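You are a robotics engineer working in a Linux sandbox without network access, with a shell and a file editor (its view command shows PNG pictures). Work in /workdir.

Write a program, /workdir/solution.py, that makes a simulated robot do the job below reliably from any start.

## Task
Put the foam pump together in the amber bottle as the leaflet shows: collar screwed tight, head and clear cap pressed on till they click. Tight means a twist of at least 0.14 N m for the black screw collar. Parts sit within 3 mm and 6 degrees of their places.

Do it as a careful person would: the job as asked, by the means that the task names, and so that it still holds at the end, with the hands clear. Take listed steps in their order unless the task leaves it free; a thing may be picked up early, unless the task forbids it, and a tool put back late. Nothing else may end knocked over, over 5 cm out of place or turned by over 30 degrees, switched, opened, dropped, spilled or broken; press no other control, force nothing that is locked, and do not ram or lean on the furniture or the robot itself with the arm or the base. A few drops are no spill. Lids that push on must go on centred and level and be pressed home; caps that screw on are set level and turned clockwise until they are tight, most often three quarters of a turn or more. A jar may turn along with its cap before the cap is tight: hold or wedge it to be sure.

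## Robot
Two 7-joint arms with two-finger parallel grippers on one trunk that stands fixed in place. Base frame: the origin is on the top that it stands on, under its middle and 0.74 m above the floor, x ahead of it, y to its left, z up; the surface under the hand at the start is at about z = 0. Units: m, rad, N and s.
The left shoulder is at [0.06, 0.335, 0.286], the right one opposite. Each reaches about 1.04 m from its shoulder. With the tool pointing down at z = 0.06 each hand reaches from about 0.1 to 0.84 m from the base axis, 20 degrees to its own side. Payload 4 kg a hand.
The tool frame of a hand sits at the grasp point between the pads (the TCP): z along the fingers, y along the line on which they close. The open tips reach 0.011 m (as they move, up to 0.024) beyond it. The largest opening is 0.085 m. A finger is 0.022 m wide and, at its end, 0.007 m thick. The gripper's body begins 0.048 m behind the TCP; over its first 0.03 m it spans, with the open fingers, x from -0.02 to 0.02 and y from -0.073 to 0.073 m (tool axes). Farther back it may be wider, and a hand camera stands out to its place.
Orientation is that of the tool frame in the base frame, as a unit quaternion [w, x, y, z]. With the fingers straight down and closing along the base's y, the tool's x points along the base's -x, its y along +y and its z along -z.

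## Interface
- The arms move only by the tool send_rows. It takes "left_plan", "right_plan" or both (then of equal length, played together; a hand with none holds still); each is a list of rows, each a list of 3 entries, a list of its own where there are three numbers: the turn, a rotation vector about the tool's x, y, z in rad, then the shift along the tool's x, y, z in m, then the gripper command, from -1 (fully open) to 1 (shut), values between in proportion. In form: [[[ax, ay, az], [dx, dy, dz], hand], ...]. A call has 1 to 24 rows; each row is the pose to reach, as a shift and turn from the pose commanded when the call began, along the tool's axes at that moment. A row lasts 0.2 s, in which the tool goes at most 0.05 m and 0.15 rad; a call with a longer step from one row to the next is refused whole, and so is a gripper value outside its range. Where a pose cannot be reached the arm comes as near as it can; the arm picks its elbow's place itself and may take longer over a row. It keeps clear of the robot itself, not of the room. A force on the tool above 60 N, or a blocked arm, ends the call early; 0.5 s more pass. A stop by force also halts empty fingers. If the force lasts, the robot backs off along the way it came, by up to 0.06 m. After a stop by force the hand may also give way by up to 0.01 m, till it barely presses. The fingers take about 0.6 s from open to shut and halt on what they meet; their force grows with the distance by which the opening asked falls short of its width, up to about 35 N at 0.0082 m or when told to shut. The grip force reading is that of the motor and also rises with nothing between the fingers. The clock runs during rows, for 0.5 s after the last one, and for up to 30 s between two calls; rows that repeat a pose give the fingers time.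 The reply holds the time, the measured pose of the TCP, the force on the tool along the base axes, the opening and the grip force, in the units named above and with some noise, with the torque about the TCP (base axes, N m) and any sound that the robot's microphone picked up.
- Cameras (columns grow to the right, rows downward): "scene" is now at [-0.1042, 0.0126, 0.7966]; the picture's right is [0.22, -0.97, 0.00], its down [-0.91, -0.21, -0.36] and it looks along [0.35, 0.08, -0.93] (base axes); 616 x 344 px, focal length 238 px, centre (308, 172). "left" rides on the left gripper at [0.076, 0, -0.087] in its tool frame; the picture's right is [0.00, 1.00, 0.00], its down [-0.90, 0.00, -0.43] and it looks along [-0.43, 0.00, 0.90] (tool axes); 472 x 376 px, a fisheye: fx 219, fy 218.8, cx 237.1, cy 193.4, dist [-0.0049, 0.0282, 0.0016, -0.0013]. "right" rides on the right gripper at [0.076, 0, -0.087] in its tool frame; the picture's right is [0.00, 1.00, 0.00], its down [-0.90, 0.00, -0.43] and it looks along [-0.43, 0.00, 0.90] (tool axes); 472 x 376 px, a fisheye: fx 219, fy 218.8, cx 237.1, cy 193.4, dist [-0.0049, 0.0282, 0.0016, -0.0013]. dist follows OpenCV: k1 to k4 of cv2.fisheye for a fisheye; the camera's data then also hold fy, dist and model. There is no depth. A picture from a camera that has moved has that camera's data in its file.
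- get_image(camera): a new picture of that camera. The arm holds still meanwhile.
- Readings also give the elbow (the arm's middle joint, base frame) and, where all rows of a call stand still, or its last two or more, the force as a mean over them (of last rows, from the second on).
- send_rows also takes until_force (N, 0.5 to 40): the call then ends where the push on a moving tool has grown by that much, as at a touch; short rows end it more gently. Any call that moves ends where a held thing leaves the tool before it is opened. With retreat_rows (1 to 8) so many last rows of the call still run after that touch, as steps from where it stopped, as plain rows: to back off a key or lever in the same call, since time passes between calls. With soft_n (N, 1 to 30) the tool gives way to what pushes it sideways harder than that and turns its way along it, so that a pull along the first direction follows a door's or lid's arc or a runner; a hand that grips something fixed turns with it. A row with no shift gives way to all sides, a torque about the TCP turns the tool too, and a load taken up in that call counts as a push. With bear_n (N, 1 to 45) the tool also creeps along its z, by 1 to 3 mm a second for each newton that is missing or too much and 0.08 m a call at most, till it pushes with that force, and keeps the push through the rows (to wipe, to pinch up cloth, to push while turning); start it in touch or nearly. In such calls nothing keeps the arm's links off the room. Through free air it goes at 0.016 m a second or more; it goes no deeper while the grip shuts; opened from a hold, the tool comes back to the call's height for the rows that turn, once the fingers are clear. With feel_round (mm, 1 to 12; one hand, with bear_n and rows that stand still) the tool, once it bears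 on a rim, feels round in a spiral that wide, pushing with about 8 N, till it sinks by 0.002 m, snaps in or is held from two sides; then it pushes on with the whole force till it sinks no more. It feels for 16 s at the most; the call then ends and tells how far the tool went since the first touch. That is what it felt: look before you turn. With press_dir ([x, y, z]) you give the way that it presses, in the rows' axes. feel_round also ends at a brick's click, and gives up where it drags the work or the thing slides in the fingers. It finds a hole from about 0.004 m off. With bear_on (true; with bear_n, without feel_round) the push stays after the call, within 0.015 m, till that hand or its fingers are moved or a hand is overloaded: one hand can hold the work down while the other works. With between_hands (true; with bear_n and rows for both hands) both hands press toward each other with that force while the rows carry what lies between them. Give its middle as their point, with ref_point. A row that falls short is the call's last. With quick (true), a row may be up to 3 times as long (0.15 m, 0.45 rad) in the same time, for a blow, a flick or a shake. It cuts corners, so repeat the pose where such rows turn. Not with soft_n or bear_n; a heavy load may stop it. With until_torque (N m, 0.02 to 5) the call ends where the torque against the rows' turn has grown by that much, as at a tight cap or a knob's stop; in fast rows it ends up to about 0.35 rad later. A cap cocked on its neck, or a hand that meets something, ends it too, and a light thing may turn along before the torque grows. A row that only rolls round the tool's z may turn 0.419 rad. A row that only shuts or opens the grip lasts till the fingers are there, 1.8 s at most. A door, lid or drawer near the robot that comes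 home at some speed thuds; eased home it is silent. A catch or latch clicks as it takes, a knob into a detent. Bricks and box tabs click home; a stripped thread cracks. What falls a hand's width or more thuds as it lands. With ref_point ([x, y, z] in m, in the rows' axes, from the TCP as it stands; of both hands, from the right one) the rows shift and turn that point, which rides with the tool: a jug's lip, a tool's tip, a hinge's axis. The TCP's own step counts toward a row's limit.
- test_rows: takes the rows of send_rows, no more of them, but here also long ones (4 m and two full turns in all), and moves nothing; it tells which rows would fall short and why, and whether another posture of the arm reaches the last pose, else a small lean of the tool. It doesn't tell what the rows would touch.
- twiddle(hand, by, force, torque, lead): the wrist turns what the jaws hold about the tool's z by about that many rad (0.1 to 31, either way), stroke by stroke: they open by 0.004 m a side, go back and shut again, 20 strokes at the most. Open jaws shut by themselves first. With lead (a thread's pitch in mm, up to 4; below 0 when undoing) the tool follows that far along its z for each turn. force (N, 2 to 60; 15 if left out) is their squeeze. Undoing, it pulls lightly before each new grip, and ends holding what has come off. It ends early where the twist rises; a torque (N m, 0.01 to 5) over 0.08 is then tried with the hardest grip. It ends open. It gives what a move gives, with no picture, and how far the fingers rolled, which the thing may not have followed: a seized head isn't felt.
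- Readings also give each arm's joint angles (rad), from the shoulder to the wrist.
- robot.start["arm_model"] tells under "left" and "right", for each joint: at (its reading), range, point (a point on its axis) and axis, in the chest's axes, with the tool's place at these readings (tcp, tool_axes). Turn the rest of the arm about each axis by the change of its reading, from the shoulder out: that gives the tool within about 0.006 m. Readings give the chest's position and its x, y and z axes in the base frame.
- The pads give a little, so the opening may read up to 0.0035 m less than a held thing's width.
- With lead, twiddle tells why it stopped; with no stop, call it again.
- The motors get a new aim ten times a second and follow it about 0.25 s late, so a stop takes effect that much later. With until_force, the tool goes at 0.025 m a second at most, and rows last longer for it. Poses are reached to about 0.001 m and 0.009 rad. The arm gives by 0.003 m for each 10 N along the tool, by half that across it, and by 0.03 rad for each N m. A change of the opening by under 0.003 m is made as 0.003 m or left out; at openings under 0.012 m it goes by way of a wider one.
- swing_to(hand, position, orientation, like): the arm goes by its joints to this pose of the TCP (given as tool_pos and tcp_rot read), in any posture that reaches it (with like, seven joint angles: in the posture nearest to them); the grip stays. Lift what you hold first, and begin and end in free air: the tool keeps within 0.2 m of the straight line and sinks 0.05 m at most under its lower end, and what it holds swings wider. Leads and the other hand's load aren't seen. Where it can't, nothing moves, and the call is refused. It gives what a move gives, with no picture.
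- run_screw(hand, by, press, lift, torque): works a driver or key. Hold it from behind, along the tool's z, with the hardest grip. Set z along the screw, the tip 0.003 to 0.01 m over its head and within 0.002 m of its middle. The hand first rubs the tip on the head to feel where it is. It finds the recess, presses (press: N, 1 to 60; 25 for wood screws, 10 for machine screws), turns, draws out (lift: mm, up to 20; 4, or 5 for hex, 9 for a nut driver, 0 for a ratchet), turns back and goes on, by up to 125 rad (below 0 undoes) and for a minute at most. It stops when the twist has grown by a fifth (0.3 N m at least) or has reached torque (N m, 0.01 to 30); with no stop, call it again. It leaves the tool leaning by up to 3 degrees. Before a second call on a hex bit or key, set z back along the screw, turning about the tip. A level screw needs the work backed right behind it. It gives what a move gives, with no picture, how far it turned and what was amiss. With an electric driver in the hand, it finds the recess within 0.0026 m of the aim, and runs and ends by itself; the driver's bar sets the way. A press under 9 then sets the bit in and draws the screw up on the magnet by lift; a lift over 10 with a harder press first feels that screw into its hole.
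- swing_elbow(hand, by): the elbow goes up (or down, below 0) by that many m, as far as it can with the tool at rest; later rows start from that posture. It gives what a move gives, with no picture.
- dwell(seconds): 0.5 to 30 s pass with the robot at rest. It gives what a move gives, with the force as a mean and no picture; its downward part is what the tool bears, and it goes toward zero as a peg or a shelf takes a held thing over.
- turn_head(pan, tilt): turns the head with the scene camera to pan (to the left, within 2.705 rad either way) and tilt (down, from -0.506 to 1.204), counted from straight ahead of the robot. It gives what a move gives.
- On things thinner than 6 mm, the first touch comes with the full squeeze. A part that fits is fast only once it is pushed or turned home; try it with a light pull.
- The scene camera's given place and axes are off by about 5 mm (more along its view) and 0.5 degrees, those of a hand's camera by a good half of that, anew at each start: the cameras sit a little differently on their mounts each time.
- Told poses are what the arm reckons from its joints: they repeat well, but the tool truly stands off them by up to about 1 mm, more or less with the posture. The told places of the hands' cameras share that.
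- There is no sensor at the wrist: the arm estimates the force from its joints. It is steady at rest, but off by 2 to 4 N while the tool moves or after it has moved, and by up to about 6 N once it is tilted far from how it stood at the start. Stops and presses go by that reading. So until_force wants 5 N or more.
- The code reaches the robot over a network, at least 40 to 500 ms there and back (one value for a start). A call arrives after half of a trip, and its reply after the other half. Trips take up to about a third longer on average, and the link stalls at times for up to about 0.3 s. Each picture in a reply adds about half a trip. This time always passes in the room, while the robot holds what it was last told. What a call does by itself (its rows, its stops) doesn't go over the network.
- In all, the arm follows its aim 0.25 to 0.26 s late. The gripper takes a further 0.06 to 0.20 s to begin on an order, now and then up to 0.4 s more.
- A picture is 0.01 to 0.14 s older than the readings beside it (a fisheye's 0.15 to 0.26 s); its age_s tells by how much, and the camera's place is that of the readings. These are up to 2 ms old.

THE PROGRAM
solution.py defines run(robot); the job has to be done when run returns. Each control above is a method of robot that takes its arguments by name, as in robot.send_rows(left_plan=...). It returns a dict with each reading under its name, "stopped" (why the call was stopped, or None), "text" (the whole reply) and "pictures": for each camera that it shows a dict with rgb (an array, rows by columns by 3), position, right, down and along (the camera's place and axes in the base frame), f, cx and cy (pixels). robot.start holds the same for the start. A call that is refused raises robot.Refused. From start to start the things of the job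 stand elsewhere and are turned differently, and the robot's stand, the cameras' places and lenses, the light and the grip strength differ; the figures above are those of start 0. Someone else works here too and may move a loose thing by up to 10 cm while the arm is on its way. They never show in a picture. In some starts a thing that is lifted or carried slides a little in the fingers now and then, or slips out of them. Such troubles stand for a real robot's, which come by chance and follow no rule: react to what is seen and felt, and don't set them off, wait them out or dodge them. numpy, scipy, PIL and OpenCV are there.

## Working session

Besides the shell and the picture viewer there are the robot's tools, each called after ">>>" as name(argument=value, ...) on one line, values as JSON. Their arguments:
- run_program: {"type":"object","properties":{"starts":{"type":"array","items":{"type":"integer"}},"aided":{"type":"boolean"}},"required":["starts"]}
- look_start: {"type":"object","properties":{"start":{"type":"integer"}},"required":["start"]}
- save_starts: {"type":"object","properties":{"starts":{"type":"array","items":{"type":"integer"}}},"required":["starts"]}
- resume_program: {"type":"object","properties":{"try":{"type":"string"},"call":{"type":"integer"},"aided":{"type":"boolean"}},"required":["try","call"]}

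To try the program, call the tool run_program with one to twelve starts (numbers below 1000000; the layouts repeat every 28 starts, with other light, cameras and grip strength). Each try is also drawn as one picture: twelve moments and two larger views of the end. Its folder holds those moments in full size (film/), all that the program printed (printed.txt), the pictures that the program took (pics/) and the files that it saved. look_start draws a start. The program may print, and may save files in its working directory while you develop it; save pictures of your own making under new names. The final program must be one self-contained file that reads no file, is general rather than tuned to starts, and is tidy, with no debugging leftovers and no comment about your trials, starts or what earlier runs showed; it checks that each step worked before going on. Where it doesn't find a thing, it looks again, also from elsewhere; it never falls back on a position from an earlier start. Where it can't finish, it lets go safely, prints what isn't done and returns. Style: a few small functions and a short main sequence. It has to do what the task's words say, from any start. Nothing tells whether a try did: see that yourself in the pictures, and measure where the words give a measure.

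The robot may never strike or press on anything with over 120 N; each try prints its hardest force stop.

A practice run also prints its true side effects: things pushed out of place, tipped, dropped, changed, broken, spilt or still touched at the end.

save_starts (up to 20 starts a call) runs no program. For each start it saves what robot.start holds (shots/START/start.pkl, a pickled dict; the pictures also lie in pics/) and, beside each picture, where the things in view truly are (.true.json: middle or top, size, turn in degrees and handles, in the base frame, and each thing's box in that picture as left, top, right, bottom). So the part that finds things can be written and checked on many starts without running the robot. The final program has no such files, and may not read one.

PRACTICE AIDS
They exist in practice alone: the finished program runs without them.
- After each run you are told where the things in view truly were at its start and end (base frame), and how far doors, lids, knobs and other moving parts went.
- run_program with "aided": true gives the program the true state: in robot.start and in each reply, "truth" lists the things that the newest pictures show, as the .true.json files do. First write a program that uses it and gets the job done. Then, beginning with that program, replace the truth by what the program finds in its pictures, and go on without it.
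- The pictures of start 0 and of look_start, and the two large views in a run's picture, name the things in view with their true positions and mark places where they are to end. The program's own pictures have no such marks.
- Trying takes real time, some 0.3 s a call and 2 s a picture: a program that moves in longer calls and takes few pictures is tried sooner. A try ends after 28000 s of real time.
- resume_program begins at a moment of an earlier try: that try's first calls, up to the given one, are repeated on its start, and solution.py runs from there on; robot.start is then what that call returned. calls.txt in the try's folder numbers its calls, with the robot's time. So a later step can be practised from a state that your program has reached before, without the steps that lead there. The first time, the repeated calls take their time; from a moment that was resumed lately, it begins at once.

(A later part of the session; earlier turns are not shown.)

```bash
cd /workdir; cat src/g_watch.py
```

```text
# ---------------------------------------------------------------- keeping track of the things

CONVINCING = {TOP: 0.3, LEAFLET: 0.3, BOARD: 0.08, BOTTLE: 0.07, HEAD: 0.06}
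SURE = {BOTTLE: 60, SEAL: 100, BARREL: 80, SPRING: 44, PISTON: 60, COLLAR: 120, GAUZE: 14, HEAD: 60, CAP: 50}      # scores from close by
HOME = 0.003          # a part that shows no higher over its seat is home
PADS_IN_CAMERA = np.array([0, 0.034, 0.104])
SEATED = {SEAL: 0.28, BARREL: 0.21, SPRING: 0.25, PISTON: 0.23, COLLAR: 0.13, GAUZE: 0.15, HEAD: 0.15, CAP: 0.12}


def convincing(thing, find):
    return find.quality > CONVINCING.get(thing, 0.1)


def calibrate(arm, picture):
    """Find how the hand's camera sits on its mount from where it sees the open fingers."""
    view = View(picture, np.zeros((0, 4))).within(arm.tool)
    pads = fit([Match(PADS, view, [])], np.eye(4), [0.003, 0.003, 0.003, 0, 0, 0.004], blurs=(BLURS[0], *BLURS))
    arm.camera_error = inv(view.frame) @ inv(pads.place) @ view.frame


def picture_of(bench, camera):
    return bench.robot.get_image(camera=camera)["pictures"][camera]


def view_of(bench, picture, arm=None, loaded=True):
    return View(picture, np.vstack([own.balls(loaded) for own in bench.arms]), arm)


def glance(bench, arm):
    return view_of(bench, picture_of(bench, arm.side), arm)


def look(bench, point, span, count, views=(), leans=(0, 0.6), arms=()):
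    """Views of a point from several sides, added to those at hand; an arm that holds something does the looking itself."""
    views = list(views)

    def alike(way):
        return 5 * sum(max(0, 0.55 - norm(unit(view.eye - point) - way)) for view in views)
    for _ in range(count):
        plan = bench.plan_look(point, span, leans, arms or [arm for arm in bench.arms if arm.part] or bench.arms, alike)
        if plan:
            with suppress(Trouble):
                bench.send(*plan[1:])
                views.append(glance(bench, plan[1]))
    require(views, "no hand can get a sight of the place")
    return views


def matches_of(bench, thing, views, place, screens=[]):
    """The thing as it would show among the others, at about this place or in the open."""
    others, shape = MAST[:3] + ARM_BASES + bench.things(thing) + screens, assembly(bench) if thing is BOTTLE else thing
    return [Match(shape, view, others, nearby(others, middle_of(thing, place), 0.04 * (thing is not BOARD))) for view in views]


def assembly(bench):
    """The bottle with what shows of the parts in it, as one thing."""
    frames = [(pose(height * Z), part) for part, height in bench.fitted.items() if part is not SPRING]
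    return replace(BOTTLE, solids=BOTTLE.solids + [solid for frame, part in frames for solid in moved(frame, part.solids)],
                   holes=[hole for frame, part in frames[-1:] for hole in moved(frame, part.holes)])


def ground_of(bench):
    return moved(bench.table[0], TOP.solids) + (moved(bench.places[BOARD], BOARD.solids) if BOARD in bench.places else [])


def scan_room(bench):
    """Find the table, the leaflet, the board and roughly the bottle with the head's camera, and with more views where it takes them."""
    views = [view_of(bench, bench.robot.start["pictures"][arm.side], arm) for arm in bench.arms]
    places, others = {}, MAST[:3] + ARM_BASES
    for pans, tilt in (((-0.9, 0.9, 0), 1.2), ((-1.6, -0.45, 0.45), 1.0), ((-1.2, 1.3, 0), 0.8)):
        for pan in pans:
            bench.robot.turn_head(pan=pan, tilt=tilt)
            views.insert(0, view_of(bench, picture_of(bench, "scene")))
        for thing in (thing for thing in (TOP, LEAFLET, BOARD, BOTTLE) if thing not in places):
            matches = [Match(thing, view, others) for view in (views if thing is LEAFLET else views[:-2])]
            ground = moved(places[TOP], TOP.solids) if TOP in places else TABLE
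            find = search(matches, 0.2 * X, 0.8, ground, count=2 if thing is TOP else 5, blurs=BLURS[:2])
            if convincing(thing, find):
                places[thing] = find.place
                others = others + moved(find.place, {TOP: [], LEAFLET: EASEL}.get(thing, thing.solids))
        if len(places) == 4:
            bench.furnish(places.pop(TOP))
            bench.places = places
            return
    raise Trouble("the table, the leaflet, the board and the bottle are not all in sight")


def refit(bench, thing, views, shift=0.003):
    """Refit the board or the leaflet, either way round, and seek it anew if it is not where it was; what stands on it goes with it."""
    last = bench.places[thing]
    matches = matches_of(bench, thing, views, last)
    find = fit(matches, last, freedom(thing, shift, 3 * shift), blurs=(BLURS[0], *BLURS))
    if shift > 0.005 or not convincing(thing, find) and find.length > 300:
        start = find if convincing(thing, find) else search(matches, last[:3, 3], 0.15, TABLE)
        find = best_finds([fit(matches, start.place @ turn(Z, yaw), freedom(thing, 0.004, 0.01)) for yaw in (0, np.pi)], 1)[0]
    if convincing(thing, find) and find.length > 300:
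        for other, place in bench.places.items():
            if other is thing or distance(bench.whereabouts(other), moved(last, thing.solids)) < MM:
                bench.places[other] = find.place @ inv(last) @ place


def spot(bench, thing, views, centre, radius):
    """Seek the bottle or a part in these views, on its station and on the ground within a circle; give the find if it convinces."""
    ground, station = ground_of(bench), bench.station(thing) if thing in PARTS else pose(Z)
    matches = matches_of(bench, thing, views, station)
    find = search(matches, centre, radius, ground, count=3)
    find.place = rested(thing, find.place, ground)
    whole = sum(Match(match.thing, match.view, []).outline(find.place, 0)[1].sum() for match in matches)
    find.length = max(find.length, 0.6 * whole)      # a find that is mostly hidden proves little
    home = fit(matches, station, freedom(BOARD, 0.7 * MM, 0), blurs=BLURS[1:], rounds=3)
    find = home if home.score > 0.85 * find.score else find
    return find if convincing(thing, find) else None


def straighten(bench, views):
    """Turn each hand's camera about the pads, which leave that open, till all views agree on the board."""
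    matches, used = matches_of(bench, BOARD, views, bench.places[BOARD]), [view.arm for view in views]
    spread = np.hstack([freedom(BOARD, 0.002, 0.01)] + [np.array([0, 0, 0, 0.01, 0.01, 0.004]) * (arm in used) for arm in bench.arms])
    for blur, share in zip((*BLURS, 0.0), (1, 0.5, 0.2, 0.1)):
        board = bench.places[BOARD]
        outlines = [match.outline(board, blur) for match in matches]

        def unpack(changes):
            turns = {arm: nudge(changes[..., k:k + 6], PADS_IN_CAMERA) for arm, k in zip(bench.arms, (6, 12))}
            return nudge(changes[..., :6], board[:3, 3]) @ board, turns

        def rate(changes):
            places, turns = unpack(changes)
            return sum(match.rate(outline, view.frame @ inv(view.frame @ turns[view.arm]) @ places, blur)
                       for view, match, outline in zip(views, matches, outlines))
        bench.places[BOARD], turns = unpack(climb(rate, share * spread, rounds=10))
        for arm in bench.arms:
            arm.camera_error = arm.camera_error @ turns[arm]
        for view in views:
            view.frame = view.frame @ turns[view.arm]


def survey(bench):
    """Find the board, the bottle and the parts from above, keeping clear of where they may stand."""
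    board, known, tube, views = bench.places[BOARD], bench.room, MM * np.r_[STATIONS[BARREL][:2], 0], []
    bench.room = known + [block(board, [0.6, 0.4, 0.14])] + moved(board, [rod(side * tube, side * tube + 0.135 * Z, 0.022) for side in (1, -1)])
    for arm, x in itertools.product(bench.arms, (0.15, 0.05, -0.05, -0.15)):
        with suppress(Trouble):
            views = look(bench, (board @ [x, 0, 0.03, 1])[:3], 0.27, 1, views, arms=[arm])
    bench.room = known
    require(views, "neither hand can get a sight of the board")
    refit(bench, BOARD, views, 0.008)
    straighten(bench, views)
    refit(bench, LEAFLET, views, 0.008)
    for thing in (BOTTLE, SEAL, GAUZE, COLLAR, PISTON, BARREL, HEAD, CAP, SPRING):
        find = spot(bench, thing, views, board[:3, 3], 0.35)
        if find:
            bench.places[thing] = find.place


def hints(bench, thing):
    """Circles in which to seek a thing: where it was last seen, then wherever on the table it seems to show from farther off."""
    centre = bench.whereabouts(thing)
    yield centre, 0.13
    grid = carry(bench.table[0], np.array(list(itertools.product((-0.27, 0, 0.27), np.linspace(-0.48, 0.48, 5), [0]))))
    for point in grid[np.argsort(norm(grid - centre, axis=1))]:
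        with suppress(Trouble):
            find = spot(bench, thing, look(bench, point, 0.3, 2), point, 0.21)
            if find:
                yield middle_of(thing, find.place) * [1, 1, 0], 0.04


def locate(bench, thing):
    """Find the bottle or a part from close by; from straight above, the spring can't be told from its socket."""
    height, leans = (0.09 if thing is BOTTLE else 0.03) * Z, (0.45, 0.75) if thing is SPRING else (0, 0.6)
    for centre, radius in hints(bench, thing):
        views = []
        with suppress(Trouble):
            for _ in range(2):
                views = look(bench, centre + height, 0.2, 2, views, leans)
                refit(bench, BOARD, views)
                refit(bench, LEAFLET, views + [view_of(bench, picture_of(bench, "scene"))])
                find = spot(bench, thing, views, centre, radius)
                require(find, "it is not there")
                centre = middle_of(thing, find.place) * [1, 1, 0]
                half_hidden = thing is SPRING and norm((centre - bench.station(SPRING)[:3, 3])[:2]) < 0.004
                if find.score > SURE[thing] / (1 + half_hidden):
                    bench.places[thing] = find.place
                    return
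    raise Trouble(f"the {thing.name} is nowhere to be seen")


def confirm(bench, thing, views, screens=[]):
    """Correct the place of a thing along the ground from fresh views, as far as they show it; it must not have gone."""
    place, doubt = bench.places[thing], 0.0004 if thing is SPRING else 0.002      # the spring's outline is too vague to go by
    find = triangulate(matches_of(bench, thing, views, place, screens), place, [doubt, doubt, 0.001 if views[1:] else 0.0004])
    if find.length > 60:
        require(convincing(thing, find), f"the {thing.name} is no longer where it was")
        line_up(views, find)
        level = (place - find.place)[2, 3]
        line_up(views, replace(find, misses=[-level * Z] * len(views)))
        bench.places[thing] = lifted(find.place, level)


def watchers(bench, arm):
    """The arms that see a part held over the bottle: the one that holds it, and the other if it can easily get to look from the side."""
    helper, point = bench.other(arm), bench.over_bottle(top_of(bench.stack()) + 0.02)
    swept = np.vstack(carry(pose(np.outer([0, 0.5, 1], -bench.hover_height(arm.part) * Z)), arm.balls())) * [1, 1, 1, 1.4]
    for _ in range(3):
        plan = bench.plan_look(point, 0.24, (0.9, 1.4), [helper], lambda way: 2 - 2 * abs(way @ arm.tool[:3, 1]), swept)
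        way = plan and bench.way(helper, plan[2], [0.025], 15)
        with suppress(Trouble):
            if way and all(map(helper.swing, way)):
                return [helper, arm]
    return [arm]


def check_hold(bench, arm, views):
    """Correct how the part sits between the fingers, and line the views up on it."""
    close = fingers(arm.width) + moved(inv(arm.tool) @ bench.places[BOTTLE], bench.stack())
    matches = [Match(arm.part, view.within(arm.tool), [], close) for view in views]
    doubt = [MM, 0.3 * MM + abs(arm.width - arm.grasp.band.width) / 2, MM]
    find = triangulate(matches, inv(arm.grasp.tool), doubt)
    starts = nudge(np.outer([0, 0, 0, -0.3, 0.3, -0.6, 0.6], np.r_[0 * Y, Y]), tip_reach(arm.width) * Z) @ find.place
    slid = best_finds([fit(matches, start, [0.004, 0, 0.004, 0, 0.12, 0], blurs=(BLURS[1], *BLURS[1:])) for start in starts], 1)[0]
    slid = triangulate(matches, slid.place, doubt)
    if slid.score > 1.5 * find.score + 10:
        find = slid
    if convincing(arm.part, find):
        arm.grasp.tool = inv(find.place)
        line_up(views, find)
    for view in views:
        view.within(inv(arm.tool))


def spot_fitted(bench, part, views):
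    """The best find of a part at the top of the stack, seated or cocked."""
    guess = lifted(bench.places[BOTTLE], bench.fitted[part])
    below = moved(bench.places[BOTTLE], bench.stack()[:-len(part.solids)])
    matches = [Match(part, view, MAST[:3] + ARM_BASES + bench.things(BOTTLE), below) for view in views]
    starts = [guess @ turn(Z, yaw) for yaw in around(8 if part is HEAD else 1)]
    finds = [fit(matches, start, [MM, MM, 0.002, 0.02, 0.02, 0.3 * (part is HEAD)], blurs=BLURS[1:]) for start in starts]
    if best_finds(finds, 1)[0].quality < 0.15:
        finds += [fit(matches, lifted(guess, rise), [0.003, 0.003, 0.004, 0.15, 0.15, 0.1], blurs=(BLURS[1], *BLURS[1:])) for rise in np.arange(0, 0.03, 0.004)]
    return best_finds(finds, 1)[0]


def spring_shows(bench, views):
    """Whether the spring's end is seen from above in the barrel, whose empty bore is far darker than its rim."""
    def brightness(view, radius, height):
        ring = carry(bench.places[BOTTLE], radius * heading(around(24)) + height * Z)
        return sample(view.hues, view.pixels(ring)[None])[..., 2].mean()
    return np.mean([brightness(view, 0.0035, 0.118) - brightness(view, 0.013, 0.128) for view in views]) > -1.25


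def inspect(bench, part):
    """How far above its seat a part sits in the bottle, seen from two sides and in doubt from two more; infinite if it does not."""
    views, leans = [], (0.05, 0.25) if part is SPRING else (0.4, 0.9)
    bench.fitted.setdefault(part, part.seat + part.proud)
    bench.places.pop(part, None)
    for _ in range(2):
        views = look(bench, bench.over_bottle(part.seat + part.height - 0.02), 0.18, 2, views, leans)
        confirm(bench, BOTTLE, views)
        find = spot_fitted(bench, part, views)
        top = (inv(bench.places[BOTTLE]) @ find.place @ [0, 0, part.height, 1])[:3] - (part.seat + part.height) * Z
        there = find.quality > SEATED[part] and top[2] > -0.005
        sits = norm(top[:2]) < 0.004 + part.sinks / 8 and top[2] < part.proud + part.catch + part.sinks + 0.004 and find.place[2, 2] > 0.98
        if part is SPRING and spring_shows(bench, views):
            return 0
        if part is not SPRING and there and sits:
            if part is HEAD:
                bench.spout = find.place[:3, 0] * [1, 1, 0]
            if part.sinks:
                bench.fitted[part] = part.seat + top[2] * (top[2] > HOME)
            return top[2]
    del bench.fitted[part]
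    bench.clues[part] = bench.over_bottle(0)
    if there:
        bench.places[part] = find.place
    return np.inf
```

```bash
cd /workdir; cat src/h_task.py
```

```text
# ---------------------------------------------------------------- handling the parts

FIRM = 45.0
SHORT_OF_SEAT = 0.0025
STUCK = 0.008         # a part that has gone deeper than this would take along what it is stuck on
TIGHT = 0.4           # well over the twist that the task asks for, as the arms feel it only roughly
STROKE = 1.6
PITCH = 0.003
PECKS = np.vstack([np.zeros(3), 1.3 * MM * heading(around(6)), 2.6 * MM * heading(around(12))])


def aim_anew(bench, arm, thing, tool):
    """Look at a thing from close by; a tool pose that was planned for it follows it to where it now shows."""
    last = bench.places[thing]
    confirm(bench, thing, [glance(bench, arm)])
    return bench.places[thing] @ inv(last) @ tool


def feel_depth(arm, tool):
    """How far below this pose the finger inside the seal is just clear of what lies there."""
    arm.ease(lifted(tool, 0.002))
    touched = not arm.move(lifted(tool, -0.01), 0.003, TOUCH)
    return min(0, arm.aim[2, 3] + 0.7 * MM - tool[2, 3]) * touched


def pick(bench, part, arm, grasp, q):
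    """Take a part and lift it free."""
    arm.grip(grasp.opening)
    bench.send(arm, q)
    tool = aim_anew(bench, arm, part, bench.places[part] @ grasp.tool)
    arm.move(approach(tool))
    if part is SEAL:
        tool, grasp.tool = lifted(np.array([tool, grasp.tool]), feel_depth(arm, tool))
        arm.move(tool, 0.004)
    else:
        arm.ease(tool)
    arm.grasp = grasp
    if norm(arm.tool[:3, 3] - tool[:3, 3]) < 0.002:
        arm.grip(grasp.band.width - grasp.band.squeeze)
    if not (arm.holding() and arm.width < grasp.band.width + 0.003):
        step_back(arm, grasp.opening)
        raise Trouble("the fingers did not get hold of it")
    arm.part, rise = part, bench.lift(part)
    del bench.places[part]
    arm.move(lifted(arm.aim, rise), 0.008)


def let_go(arm, opening):
    """Take the push off, open the fingers and draw them back, rising so that they drag nothing along."""
    arm.part = None
    arm.move(lifted(arm.aim, 1.3 * max(0, arm.tool[2, 3] - arm.aim[2, 3])))
    arm.grip(opening)
    arm.move(lifted(arm.aim @ pose(-0.045 * Z), 0.015), 0.008)


def set_down(bench, arm, stances=(True, False)):
    """Put what the arm holds on a free place on the table, standing if it can, else lying."""
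    plan = next(filter(None, (bench.plan_set_down(arm, arm.part, arm.grasp, standing) for standing in stances)), None)
    require(plan, "there is no way to set it down")
    bench.send(arm, plan[1])
    arm.move(lifted(plan[2] @ arm.grasp.tool, -MM), 0.003, TOUCH)
    bench.places[arm.part] = plan[2]
    let_go(arm, arm.grasp.band.width + WIDE)


def fetch(bench, part):
    """The arm that holds the part so that it can go in; a part that lies awkwardly is first set down in a better way."""
    for _ in range(3):
        if not bench.cocked(part):
            locate(bench, part)
        plan = bench.plan_direct(part)
        if not plan and part in (SPRING, GAUZE):      # their ends are alike
            bench.places[part] = bench.places[part] @ upended(part)
            plan = bench.plan_direct(part)
        if plan:
            pick(bench, part, *plan[1:])
            return plan[1]
        plan, standing = next(((plan, standing) for standing in (True, False) for plan in [bench.plan_shift(part, standing)] if plan), (None, None))
        require(plan, "neither hand can get at it")
        pick(bench, part, *plan[1:])
        set_down(bench, plan[1], [standing])
    raise Trouble("it keeps lying awkwardly")


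def feel_in(arm, tool, pecks, slant):
    """Lower the held part at a slant till the tool is at this pose; where it is stopped, lift it a little and try beside.
    Tell how much too short it stays."""
    centre, least, peck, height = np.zeros(3), np.inf, 0, arm.aim[2, 3] - tool[2, 3]
    while peck < pecks:
        aim = pose(centre + PECKS[peck]) @ tool
        arm.move(pose(height * (Z + slant)) @ aim)
        arm.move(lifted(aim, -0.002), 0.003, TOUCH)
        short = arm.tool[2, 3] - tool[2, 3]
        if short < SHORT_OF_SEAT + arm.part.sinks:
            return 0
        if short < least - 0.002:
            centre, least, peck = centre + PECKS[peck], short, 0
        peck, height = peck + 1, short + 0.002
        arm.move(lifted(aim, height))
    return short


def turn_toward(frame, other):
    """The turn about its z that brings a frame nearest to another."""
    axes = frame[:3, :3].T @ other[:3, :3]
    return np.arctan2(axes[1, 0] - axes[0, 1], axes[0, 0] + axes[1, 1])


def release_pose(bench, arm, lookers):
    """The tool's pose for letting go of the held part, from fresh views of it and of the bottle."""
    part, views = arm.part, [view_of(bench, picture_of(bench, own.side), own, loaded=False) for own in lookers]
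    check_hold(bench, arm, views)
    confirm(bench, BOTTLE, views, moved(arm.tool @ inv(arm.grasp.tool), part.solids))
    seat = lifted(bench.places[BOTTLE], part.seat) @ turn(Z, turn_toward(bench.places[BOTTLE], arm.aim @ inv(arm.grasp.tool)))
    above = release_height(part, arm.grasp.band.width, arm.grasp.tool, bench.stack(), 0)
    return lifted(seat @ arm.grasp.tool, part.proud + part.catch + min(above, part.drop))


def lower(bench, arm):
    """Bring the held part down into its place, looking again each time that it is held up."""
    lookers = watchers(bench, arm)
    tool = release_pose(bench, arm, lookers)
    for pecks in (1, 7, len(PECKS)):
        if pecks > 1:
            with suppress(Trouble):
                tool = release_pose(bench, arm, lookers)
        require(norm(change_between(arm.aim, tool)[3:]) < 0.15, "it has turned in the fingers")
        short = feel_in(arm, tool, pecks, 0.07 * bench.spout)      # the cap's rim passes wide of the spout
        if not short:
            break
    if arm.part is CAP and short > 0.04:      # it is the wrong way round
        arm.grasp.tool = upended(CAP) @ arm.grasp.tool
    require(short < STUCK, "it does not go in")
    if arm.part.catch:
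        arm.move(lifted(arm.tool, -0.011), 0.002, 3 * TOUCH)


def put(bench, arm):
    """Carry the held part over the bottle, feel it into its place and let go; if it slips there, it may be in all the same."""
    part, plan = arm.part, bench.plan_put(arm, arm.part, arm.grasp)
    require(plan, "the hand can't bring it to the bottle")
    bench.send(arm, plan[1])
    arm.clicked = bench.other(arm).clicked = False
    hover = arm.aim[2, 3]
    try:
        lower(bench, arm)
    except Trouble:
        if arm.part:
            arm.move(lifted(arm.aim, hover - arm.aim[2, 3]), 0.008)
            raise
    if arm.part is SEAL:      # sliding deeper frees the inner finger if the ring clings to it
        arm.part = None
        arm.grip(0.0135)
        arm.move(lifted(arm.tool, -0.015), 0.002, 30)
    let_go(arm, arm.grasp.opening)
    bench.fitted[part] = part.seat + part.proud


def grip_height(bench):
    return bench.fitted[COLLAR] + 0.009 + tip_reach(0.047)


def step_back(arm, opening):
    arm.grip(opening)
    arm.move(approach(arm.aim), 0.008)


def slide_bottle(bench, holder, tool):
    """Slide the held bottle along the table till the tool is at this pose."""
    start = holder.aim
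    holder.move(tool, 0.004, 3 * TOUCH)
    bench.places[BOTTLE] = pose((holder.aim @ inv(start) @ bench.places[BOTTLE])[:3, 3] * [1, 1, 0])


def screw_tight(bench):
    """Hold the bottle with one hand, slid to where there is room, and turn the collar with the other until it is tight."""
    plan = next(filter(None, (bench.plan_hold(grip_height(bench), shift) for shift in bench.roomy_shifts())), None)
    require(plan, "neither hand can hold the bottle")
    _, holder, q, tool, slide = plan
    holder.grip(OPEN)
    bench.send(holder, q)
    tool = aim_anew(bench, holder, BOTTLE, tool)
    holder.move(approach(tool))
    with ExitStack() as afterwards:
        afterwards.callback(step_back, holder, OPEN)
        require(holder.ease(tool), "the hand met something on its way to the bottle")
        holder.grip(0.047)
        require(0.052 < holder.width < 0.06, "the fingers missed the bottle")
        afterwards.callback(slide_bottle, bench, holder, tool)
        slide_bottle(bench, holder, slide @ tool)
        afterwards.callback(bench.park, bench.other(holder))
        twist_collar(bench, bench.other(holder))


def twist_felt(arm, holder):
    """The twist with which one hand turns the collar against the other, as both of them feel it."""
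    return (arm.reply[arm.side + "_wrist_torque"][2] - arm.reply[holder.side + "_wrist_torque"][2]) / 2


def stroke(arm, holder, target):
    """Grip the collar and turn it on; where it resists, go on in small steps and tell whether it gets tight."""
    arm.grip(0.04)
    require(arm.holding(), "the fingers missed the collar")
    loose = twist_felt(arm, holder)
    for _ in range(0 if arm.move(target, 0.01, twist=0.25) else 16):
        arm.move(arm.aim @ turn(Z, 0.025))
        if twist_felt(arm, holder) - loose > TIGHT:
            return True
    return False


def twist_collar(bench, arm):
    """Turn the collar down its thread, stroke by stroke, until it is tight."""
    plan = bench.plan_above(arm, bench.over_bottle(grip_height(bench)), bench.other(arm).balls())
    require(plan, "the hand can't get above the collar")
    arm.grip(0.07)
    bench.go(arm, plan[2])
    tool = aim_anew(bench, arm, BOTTLE, plan[3])
    arm.move(lifted(tool, 0.04))
    try:
        require(arm.ease(tool), "the hand met something on its way to the collar")
        for _ in range(16):
            arm.move(tool @ turn(Z, -STROKE / 2))
            sink = min(PITCH * STROKE / (2 * np.pi), bench.fitted[COLLAR] - COLLAR.seat)
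            tool, bench.fitted[COLLAR] = lifted(tool, -sink), bench.fitted[COLLAR] - sink
            if stroke(arm, bench.other(arm), tool @ turn(Z, STROKE / 2)):
                return
            arm.grip(0.07)
        raise Trouble("it does not get tight")
    finally:
        step_back(arm, 0.07)


def press_home(bench, part):
    """Press on the top of a part with the finger tips until it clicks or sits, keeping them from straying as the arm gives."""
    opening, force = (0.018, 2 * TOUCH) if part is BARREL else (0, FIRM)
    top = bench.over_bottle(bench.fitted[part] + part.height + tip_reach(opening))
    plan = best_of((bench.plan_above(arm, top) for arm in bench.arms), 2)
    require(plan, "neither hand can get above it")
    _, arm, q, tool = plan
    arm.grip(opening)
    bench.send(arm, q)
    tool = aim_anew(bench, arm, BOTTLE, tool)
    arm.move(lifted(tool, 0.015))
    way, unloaded = [arm.aim], arm.force[2]
    while len(way) < 28 and not bench.clicked() and arm.force[2] - unloaded < force:
        stray = ((arm.tool - tool) @ [0, 0, tip_reach(0), 1])[:3] * [1, 1, 0]
        way.append(pose(-1.3 * stray * (arm.force[2] - unloaded > 3) - 0.002 * Z) @ arm.aim)
        arm.move(way[-1])
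    arm.move(way[0], 0.004)
    arm.move(lifted(tool, 0.04))


def add(bench, part):
    """Get one part into its place and make it fast."""
    if part not in bench.fitted:
        put(bench, bench.holder() or fetch(bench, part))
        require(inspect(bench, part) < np.inf, "it is not in its place")
    if part.proud or bench.fitted[part] > part.seat:
        screw_tight(bench) if part is COLLAR else press_home(bench, part)
        bench.fitted[part] = part.seat
        require(inspect(bench, part) < HOME, "it is not home")


def recover(bench, missing, afresh):
    """Take stock after a trouble: find the bottle again and see what has stayed on it; to start afresh, set down what is held."""
    part = missing[0]
    if bench.holder() and afresh:
        set_down(bench, bench.holder())
    locate(bench, BOTTLE)
    if bench.on_bottle(part):
        inspect(bench, part)
    if bench.fitted and not (bench.holder() or part in bench.fitted or bench.cocked(part)):
        below = list(bench.fitted)[-1]
        if not below.proud and inspect(bench, below) == np.inf:
            missing.insert(0, below)


def assemble(bench, missing):
    """Work off the missing parts in their order, starting over where a step fails."""
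    failures = []
    while missing:
        count = failures.count(missing[0])
        require(count < 12, f"gave up on the {missing[0].name}")
        try:
            if count:
                recover(bench, missing, count % 2 == 0)
            add(bench, missing[0])
            del missing[0]
        except Trouble as trouble:
            print(f"{missing[0].name}: {trouble}")
            failures.append(missing[0])


def withdraw(bench):
    """Let go of everything and take both hands away."""
    for arm in bench.arms:
        with suppress(Trouble):
            if arm.part:
                set_down(bench, arm)
        with suppress(Trouble):
            if arm in bench.parking:
                bench.park(arm)


def run(robot):
    bench, missing = Bench(robot), list(PARTS)
    try:
        for arm in bench.arms:
            calibrate(arm, robot.start["pictures"][arm.side])
        scan_room(bench)
        for arm in bench.arms:
            bench.choose_parking(arm)
        survey(bench)
        assemble(bench, missing)
    except Trouble as trouble:
        print(trouble)
    withdraw(bench)
    print("Not done: " + ", ".join(part.name for part in missing) if missing else "The pump is put together.")
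```

```bash
cd /workdir; cat dev/show.sh; cat dev/hook.py; dev/show.sh 075_start89 100 200 220
```

```text
#!/bin/bash
# dev/show.sh run from to : compact log
awk -v a=${2:-0} -v b=${3:-9999} '$1>=a && $1<=b' /workdir/runs/$1/log.txt | grep -v "refit\| let_go\| locate \| inspect " | sed -E 's/ cpu [0-9.]+//; s/-> None//; s/^ *([0-9]+) +[0-9]+ /\1/; s/ +/ /g; s/F \[[^]]* ([-0-9.]+) ?\]/Fz \1/' | cut -c1-${4:-150}

# ---- dev hook: logs beliefs against the truth and keeps replayable records
import pickle, time, traceback, os, zlib
np.set_printoptions(precision=3, suppress=True, linewidth=200)
LOG, RECORDS, TRUTH, STATE = [], [], {}, dict(call=0, t=0., depth=0, bench=None)
SHORT = {t.name: k for k, t in dict(seal=SEAL, barrel=BARREL, spring=SPRING, piston=PISTON, collar=COLLAR, gauze=GAUZE, head=HEAD, cap=CAP, bottle=BOTTLE, board=BOARD, leaflet=LEAFLET).items()}
def log(*a):
    LOG.append('%4d %5.0f ' % (STATE['call'], STATE['t']) + ' ' * STATE['depth'] + ' '.join(map(str, a)))
    with open('log.txt', 'a') as f: f.write(LOG[-1] + '\n')
def mm(v): return '[' + ' '.join('%.1f' % (1000 * x) for x in np.ravel(v)) + ']'
class Spy:
    def __init__(s, robot): s.r, s.start, s.Refused = robot, robot.start, robot.Refused; s.note(robot.start)
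    def note(s, rep):
        STATE['t'] = rep.get('t', STATE['t'])
        for t in rep.get('truth') or []:
            if t['name'] in NAMES and t['centre'][2] < 0.7:
                old = TRUTH.get(t['name']); TRUTH[t['name']] = t
                b = STATE['bench']; held = b and any(a.part is NAMES[t['name']] or norm(a.tool[:3, 3] - t['centre']) < .08 and a.grasp and a.holding() for a in b.arms)
                if old and not held and norm(np.subtract(old['centre'], t['centre'])) > 0.0025: log('  TRUTH moved', SHORT[t['name']], old['centre'], '->', t['centre'], 'tilt', t['tilt'])
    def __getattr__(s, name):
        def call(**k):
            try: rep = getattr(s.r, name)(**k)
            except s.r.Refused as e: STATE['call'] += 1; log('  refused', name, str(e)[:100]); raise
            STATE['call'] += 1; s.note(rep)
            if rep.get('stopped') and 'until_force' not in k or rep.get('stopped') and 'changed by' not in rep['stopped']: log('  STOP', name, rep['stopped'][:200])
            for a in STATE['bench'].arms if STATE['bench'] and 'left_tool_pos' in rep else []:
                t = a.part and next((t for t in rep.get('truth') or [] if t['name'] == a.part.name), None)
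                if t:
                    rot = Rotation.from_quat(np.roll(rep[a.side + '_tcp_rot'], -1)).as_matrix()
                    now = np.r_[(np.array(t['centre']) - rep[a.side + '_tool_pos']) @ rot]
                    if STATE.get('hold') and STATE['hold'][0] is a.grasp and norm(now - STATE['hold'][1]) > .0022:
                        log('  SLID', SHORT[a.part.name], mm(now - STATE['hold'][1]), 'up in tool', rot[2], 'tilt', t['tilt'], 'w', rep[a.side + '_grip_width'], 'in', name); STATE['hold'] = None
                    if not STATE.get('hold') or STATE['hold'][0] is not a.grasp: STATE['hold'] = (a.grasp, now)
            if rep.get('heard'): log('  heard', rep['heard'])
            if name == 'twiddle': log('  twiddle', {a: b for a, b in rep.items() if not a.startswith(('left', 'right', 'chest', 'head', 'text', 'pictures', 'truth'))}, rep[k['hand'] + '_tool_pos'], '|', [l for l in rep['text'].split('\n') if not l.startswith(('left', 'right', 'chest', 'head', 't:'))])
            return rep
        return call
def off(thing, place):
    t = TRUTH.get(thing.name)
    if not t or place is None: return '?'
    if thing in (BOARD, LEAFLET): return mm((place[:3, 3] - t['centre'])[:2])
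    mid = (place @ [0.0035 * (thing is HEAD), 0, thing.height / 2, 1])[:3]
    return mm(mid - t['centre']) + ' tilt %.0f/%d' % (np.degrees(np.arccos(np.clip(place[2, 2], -1, 1))), t['tilt'])
_view_init = View.__init__
def view_init(s, picture, balls, arm=None): _view_init(s, picture, balls, arm); s.raw = (picture, balls, arm and arm.side)
View.__init__ = view_init
PICS = {}
def packed(a):
    if isinstance(a, View): return ('view', packed(a.raw[0]), *a.raw[1:], a.frame.copy())
    if isinstance(a, dict) and 'rgb' in a:
        PICS.setdefault(id(a), (a, len(PICS))); return ('pic', PICS[id(a)][1])
    if isinstance(a, Thing): return ('thing', a.name)
    if isinstance(a, Arm): return ('arm', a.side)
    if isinstance(a, Bench): return ('bench', snapshot(a))
    if isinstance(a, Grasp): return ('grasp', dict(vars(a), band=dict(vars(a.band))))
    if isinstance(a, list): return ('list', [packed(x) for x in a])
    return ('raw', a)
def snapshot(b):
    out = {k: v for k, v in vars(b).items() if k not in ('robot', 'arms', 'places', 'fitted', 'parking', 'clues')}
    out.update(room=list(b.room), places={k.name: v for k, v in b.places.items()}, fitted={k.name: v for k, v in b.fitted.items()}, parking={a.side: q for a, q in b.parking.items()},
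        arms=[dict({k: v for k, v in vars(a).items() if k not in ('robot', 'chain', 'reply', 'clues')}, part=a.part and a.part.name, grasp=a.grasp and dict(vars(a.grasp), band=vars(a.grasp.band)), low=a.chain.low.copy(), high=a.chain.high.copy()) for a in b.arms])
    return out
FINDS = []
_convincing = convincing
def convincing(thing, find):
    if not FINDS or FINDS[-1] is not find: FINDS.append(find)
    return _convincing(thing, find)
def traced(name, after=None, keep=False, before=None):
    fn = globals()[name]
    def wrapper(*a, **k):
        if isinstance(a[0], Bench): STATE['bench'] = a[0]
        names = ' '.join(SHORT[x.name] if isinstance(x, Thing) else x.side if isinstance(x, Arm) else '' for x in a).strip()
        if keep: RECORDS.append(dict(fn=name, call=STATE['call'], args=[packed(x) for x in (a if isinstance(a[0], Bench) else (STATE['bench'], *a))], kw=k, truth=dict(TRUTH)))
        if not after: log(name, names, before(*a) if before else '')
        STATE['depth'] += 1; t0 = time.process_time(); n = len(FINDS); res = 'RAISED'
        try: res = fn(*a, **k); return res
        except Trouble as e:
            if not getattr(e, 'logged', 0): log('TROUBLE', e); e.logged = 1
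            raise
        finally:
            STATE['depth'] -= 1
            if after: log(name, names, '->', bool(res) if name == 'spot' else '', ' '.join('q%.2f/%d' % (f.quality, f.length) for f in FINDS[n:]), after(*a), 'cpu %.1f' % (time.process_time() - t0))
    globals()[name] = wrapper
def grasp_text(b, part, arm, g, q):
    T = b.places[part] @ g.tool
    return 'w%.1f ' % (1000 * g.band.width) + 'g%.1f tilt%4.0f vert%3.0f h%3.0f op%2.0f' % (g.cost, np.degrees(np.arctan2(-g.tool[2, 0], -g.tool[2, 2])), np.degrees(np.arccos(min(1, -T[2, 2]))), 1000 * (g.tool @ [0, 0, tip_reach(g.band.width) - .01, 1])[2], 1000 * (g.opening - g.band.width) / 2)
for _n in ('survey', 'locate', 'set_down', 'put', 'inspect', 'screw_tight', 'slide_bottle', 'twist_collar', 'press_home', 'recover', 'withdraw'): traced(_n)
traced('add', keep=True)
traced('watchers', lambda b, a: 'parked' if b.parked(b.other(a)) else '')
traced('pick', before=grasp_text)
traced('scan_room', lambda b: ' '.join(off(t, b.places.get(t)) for t in (BOTTLE, BOARD)))
traced('refit', lambda b, t, *a: off(t, b.places[t]) + ' yaw %.1f' % np.degrees(np.arctan2(*b.places[t][1::-1, 0])), True)
traced('spot', lambda b, t, *a: off(t, FINDS[-1].place), True)
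traced('confirm', lambda b, t, *a: off(t, b.places.get(t)), True)
traced('straighten', lambda b, v: off(BOARD, b.places[BOARD]) + ' ' + ' '.join('%s %d %s' % (a.side, sum(x.arm is a for x in v), np.degrees(Rotation.from_matrix(a.camera_error[:3, :3]).as_rotvec()).round(2)) for a in b.arms), True)
traced('check_hold', lambda b, arm, *a: off(arm.part, arm.tool @ inv(arm.grasp.tool)), True)
def fitted_text(b, t, *a):
    f = FOUND[-1]; return 'q%.2f/%d ' % (f.quality, f.length) + off(t, f.place) + ' true %s' % (TRUTH.get(t.name) or {}).get('centre')
FOUND = []
_spot_fitted = spot_fitted
def spot_fitted(*a): FOUND.append(_spot_fitted(*a)); return FOUND[-1]
traced('spot_fitted', fitted_text, True)
_move = Arm.move
def move(s, target, step=0.02, touch=None, **k):
    ok = _move(s, target, step, touch, **k)
    if touch or not ok or s.opening == 0 and s.force[2] > 3: log('  move', s.side, 'touch', touch, ok, 'at', mm(s.tool[:3, 3]), 'short', mm(s.tool[:3, 3] - target[:3, 3]), 'F', s.force, 'w', mm(s.width))
    return ok
Arm.move = move
_stroke, _felt, FELT = stroke, twist_felt, []
def twist_felt(*a): FELT.append(_felt(*a)); return FELT[-1]
def stroke(arm, holder, target):
    FELT.clear(); ok = _stroke(arm, holder, target); c = TRUTH.get(COLLAR.name) or {}
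    log('  stroke', ok, 'miss', mm(change_between(target, arm.tool)[:3]), '%.2f' % change_between(target, arm.tool)[5], 'F', arm.force, 'felt', (np.array(FELT[1:]) - FELT[0]).round(2), c.get('centre'), c.get('tilt'), c.get('yaw'), 'q', arm.q.round(2))
    return ok
_grip = Arm.grip
def grip(s, opening): _grip(s, opening); log('  grip', s.side, mm(opening), '->', mm(s.width), 'gf', s.reply[s.side + '_grasp_force'], 'F', s.force)
Arm.grip = grip
def logged_swing(self, q, halvings=3):
    q0 = self.q
    try: ok = _swing(self, q, halvings)
    except Trouble:
        log('STOPPED swing', self.side, q0, q, self.chain.forward(np.array([q0, q]))[0][:, :3, 3]); raise
    if halvings == 3 and not ok: log('  swing astray', self.side, q0, q, 'got', self.q)
    return ok
Arm.swing = logged_swing
_run = run
def run(robot):
    try: _run(Spy(robot))
    except Exception: log(traceback.format_exc()); print(traceback.format_exc()[-700:])
    log('END cpu %.0f' % time.process_time())
    print('calls', STATE['call'], 't', STATE['t'], 'cpu %.0f' % time.process_time())
    pics = [dict(p, rgb=cv2.imencode('.png', np.asarray(p['rgb']))[1]) for p, _ in PICS.values()]
    pickle.dump(dict(records=RECORDS, pics=pics, start={k: v for k, v in robot.start.items() if k != 'pictures'}), open('records.pkl', 'wb'))
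104 spot spring -> True q0.34/152 [0.7 -0.0 0.0] tilt 0/0
104 pick spring left w10.0 g1.7 tilt -30 vert 30 h 56 op 9
105 grip left [28.0] -> [27.9] gf 0.1 Fz 1.1
109 confirm spring -> [0.7 -0.0 0.0] tilt 0/0
111 move left touch 6.0 True at [241.1 -382.8 77.0] short [0.1 0.3 -0.6] Fz -0.4 w [27.9]
112 grip left [7.0] -> [9.6] gf 36.6 Fz -0.3
113 put left 
117 watchers left -> 
119 check_hold left -> q0.28/157 [1.0 -0.7 -0.2] tilt 0/1
119 confirm bottle -> q0.25/796 [-1.3 1.4 -0.5] tilt 0/0
121 move left touch 6.0 True at [171.1 -211.6 153.2] short [-0.0 -0.0 0.3] Fz -0.1 w [9.6]
123 TRUTH moved spring [0.164, -0.216, 0.111] -> [0.166, -0.217, 0.092] tilt 0
123 grip left [28.0] -> [27.9] gf 0.0 Fz -0.1
130 confirm bottle -> q0.39/1695 [-1.4 0.4 -0.5] tilt 0/0
130 spot_fitted spring -> q0.25/94 [-2.9 -6.9 10.6] tilt 19/0 true [0.166, -0.217, 0.092]
130add piston 
136 spot piston -> True q0.41/373 [-1.0 -0.2 0.7] tilt 95/96
136 pick piston left w22.0 g1.2 tilt-105 vert 10 h 10 op 9
137 grip left [40.0] -> [40.0] gf 0.1 Fz -0.5
140 confirm piston -> q0.44/252 [-1.2 -0.7 0.7] tilt 95/96
142 move left touch 6.0 True at [215.9 -247.3 27.4] short [0.2 0.1 0.2] Fz -0.9 w [40.0]
143 grip left [19.0] -> [21.7] gf 16.2 Fz -0.9
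144 set_down left 
150 move left touch 6.0 True at [315.7 315.8 27.4] short [0.2 -0.2 1.1] Fz 2. w [21.7]
152 grip left [40.0] -> [40.0] gf 0.0 Fz -0.8
160 spot piston -> True q0.43/271 [-1.1 -1.1 0.5] tilt 96/96
172 spot piston -> True q0.31/115 [-0.2 -2.2 0.6] tilt 95/96
182 spot piston -> False q0.00/0 [-47.0 -612.2 26.0] tilt 0/96
192 spot piston -> False q0.00/0 [-47.4 -611.8 26.0] tilt 0/96
195 swing astray left [-1.487 -0.578 -2.573 1.503 -0.061 1.243 1.709] [-1.975 -1.033 -2.796 0.7 -0.333 1.918 -1.9 ] got [-1.929 -1.042 -2.644 0.703 -0.438 1.936 -1.845]
196 spot piston -> False q0.09/127 [-265.4 -351.7 17.0] tilt 0/96
```

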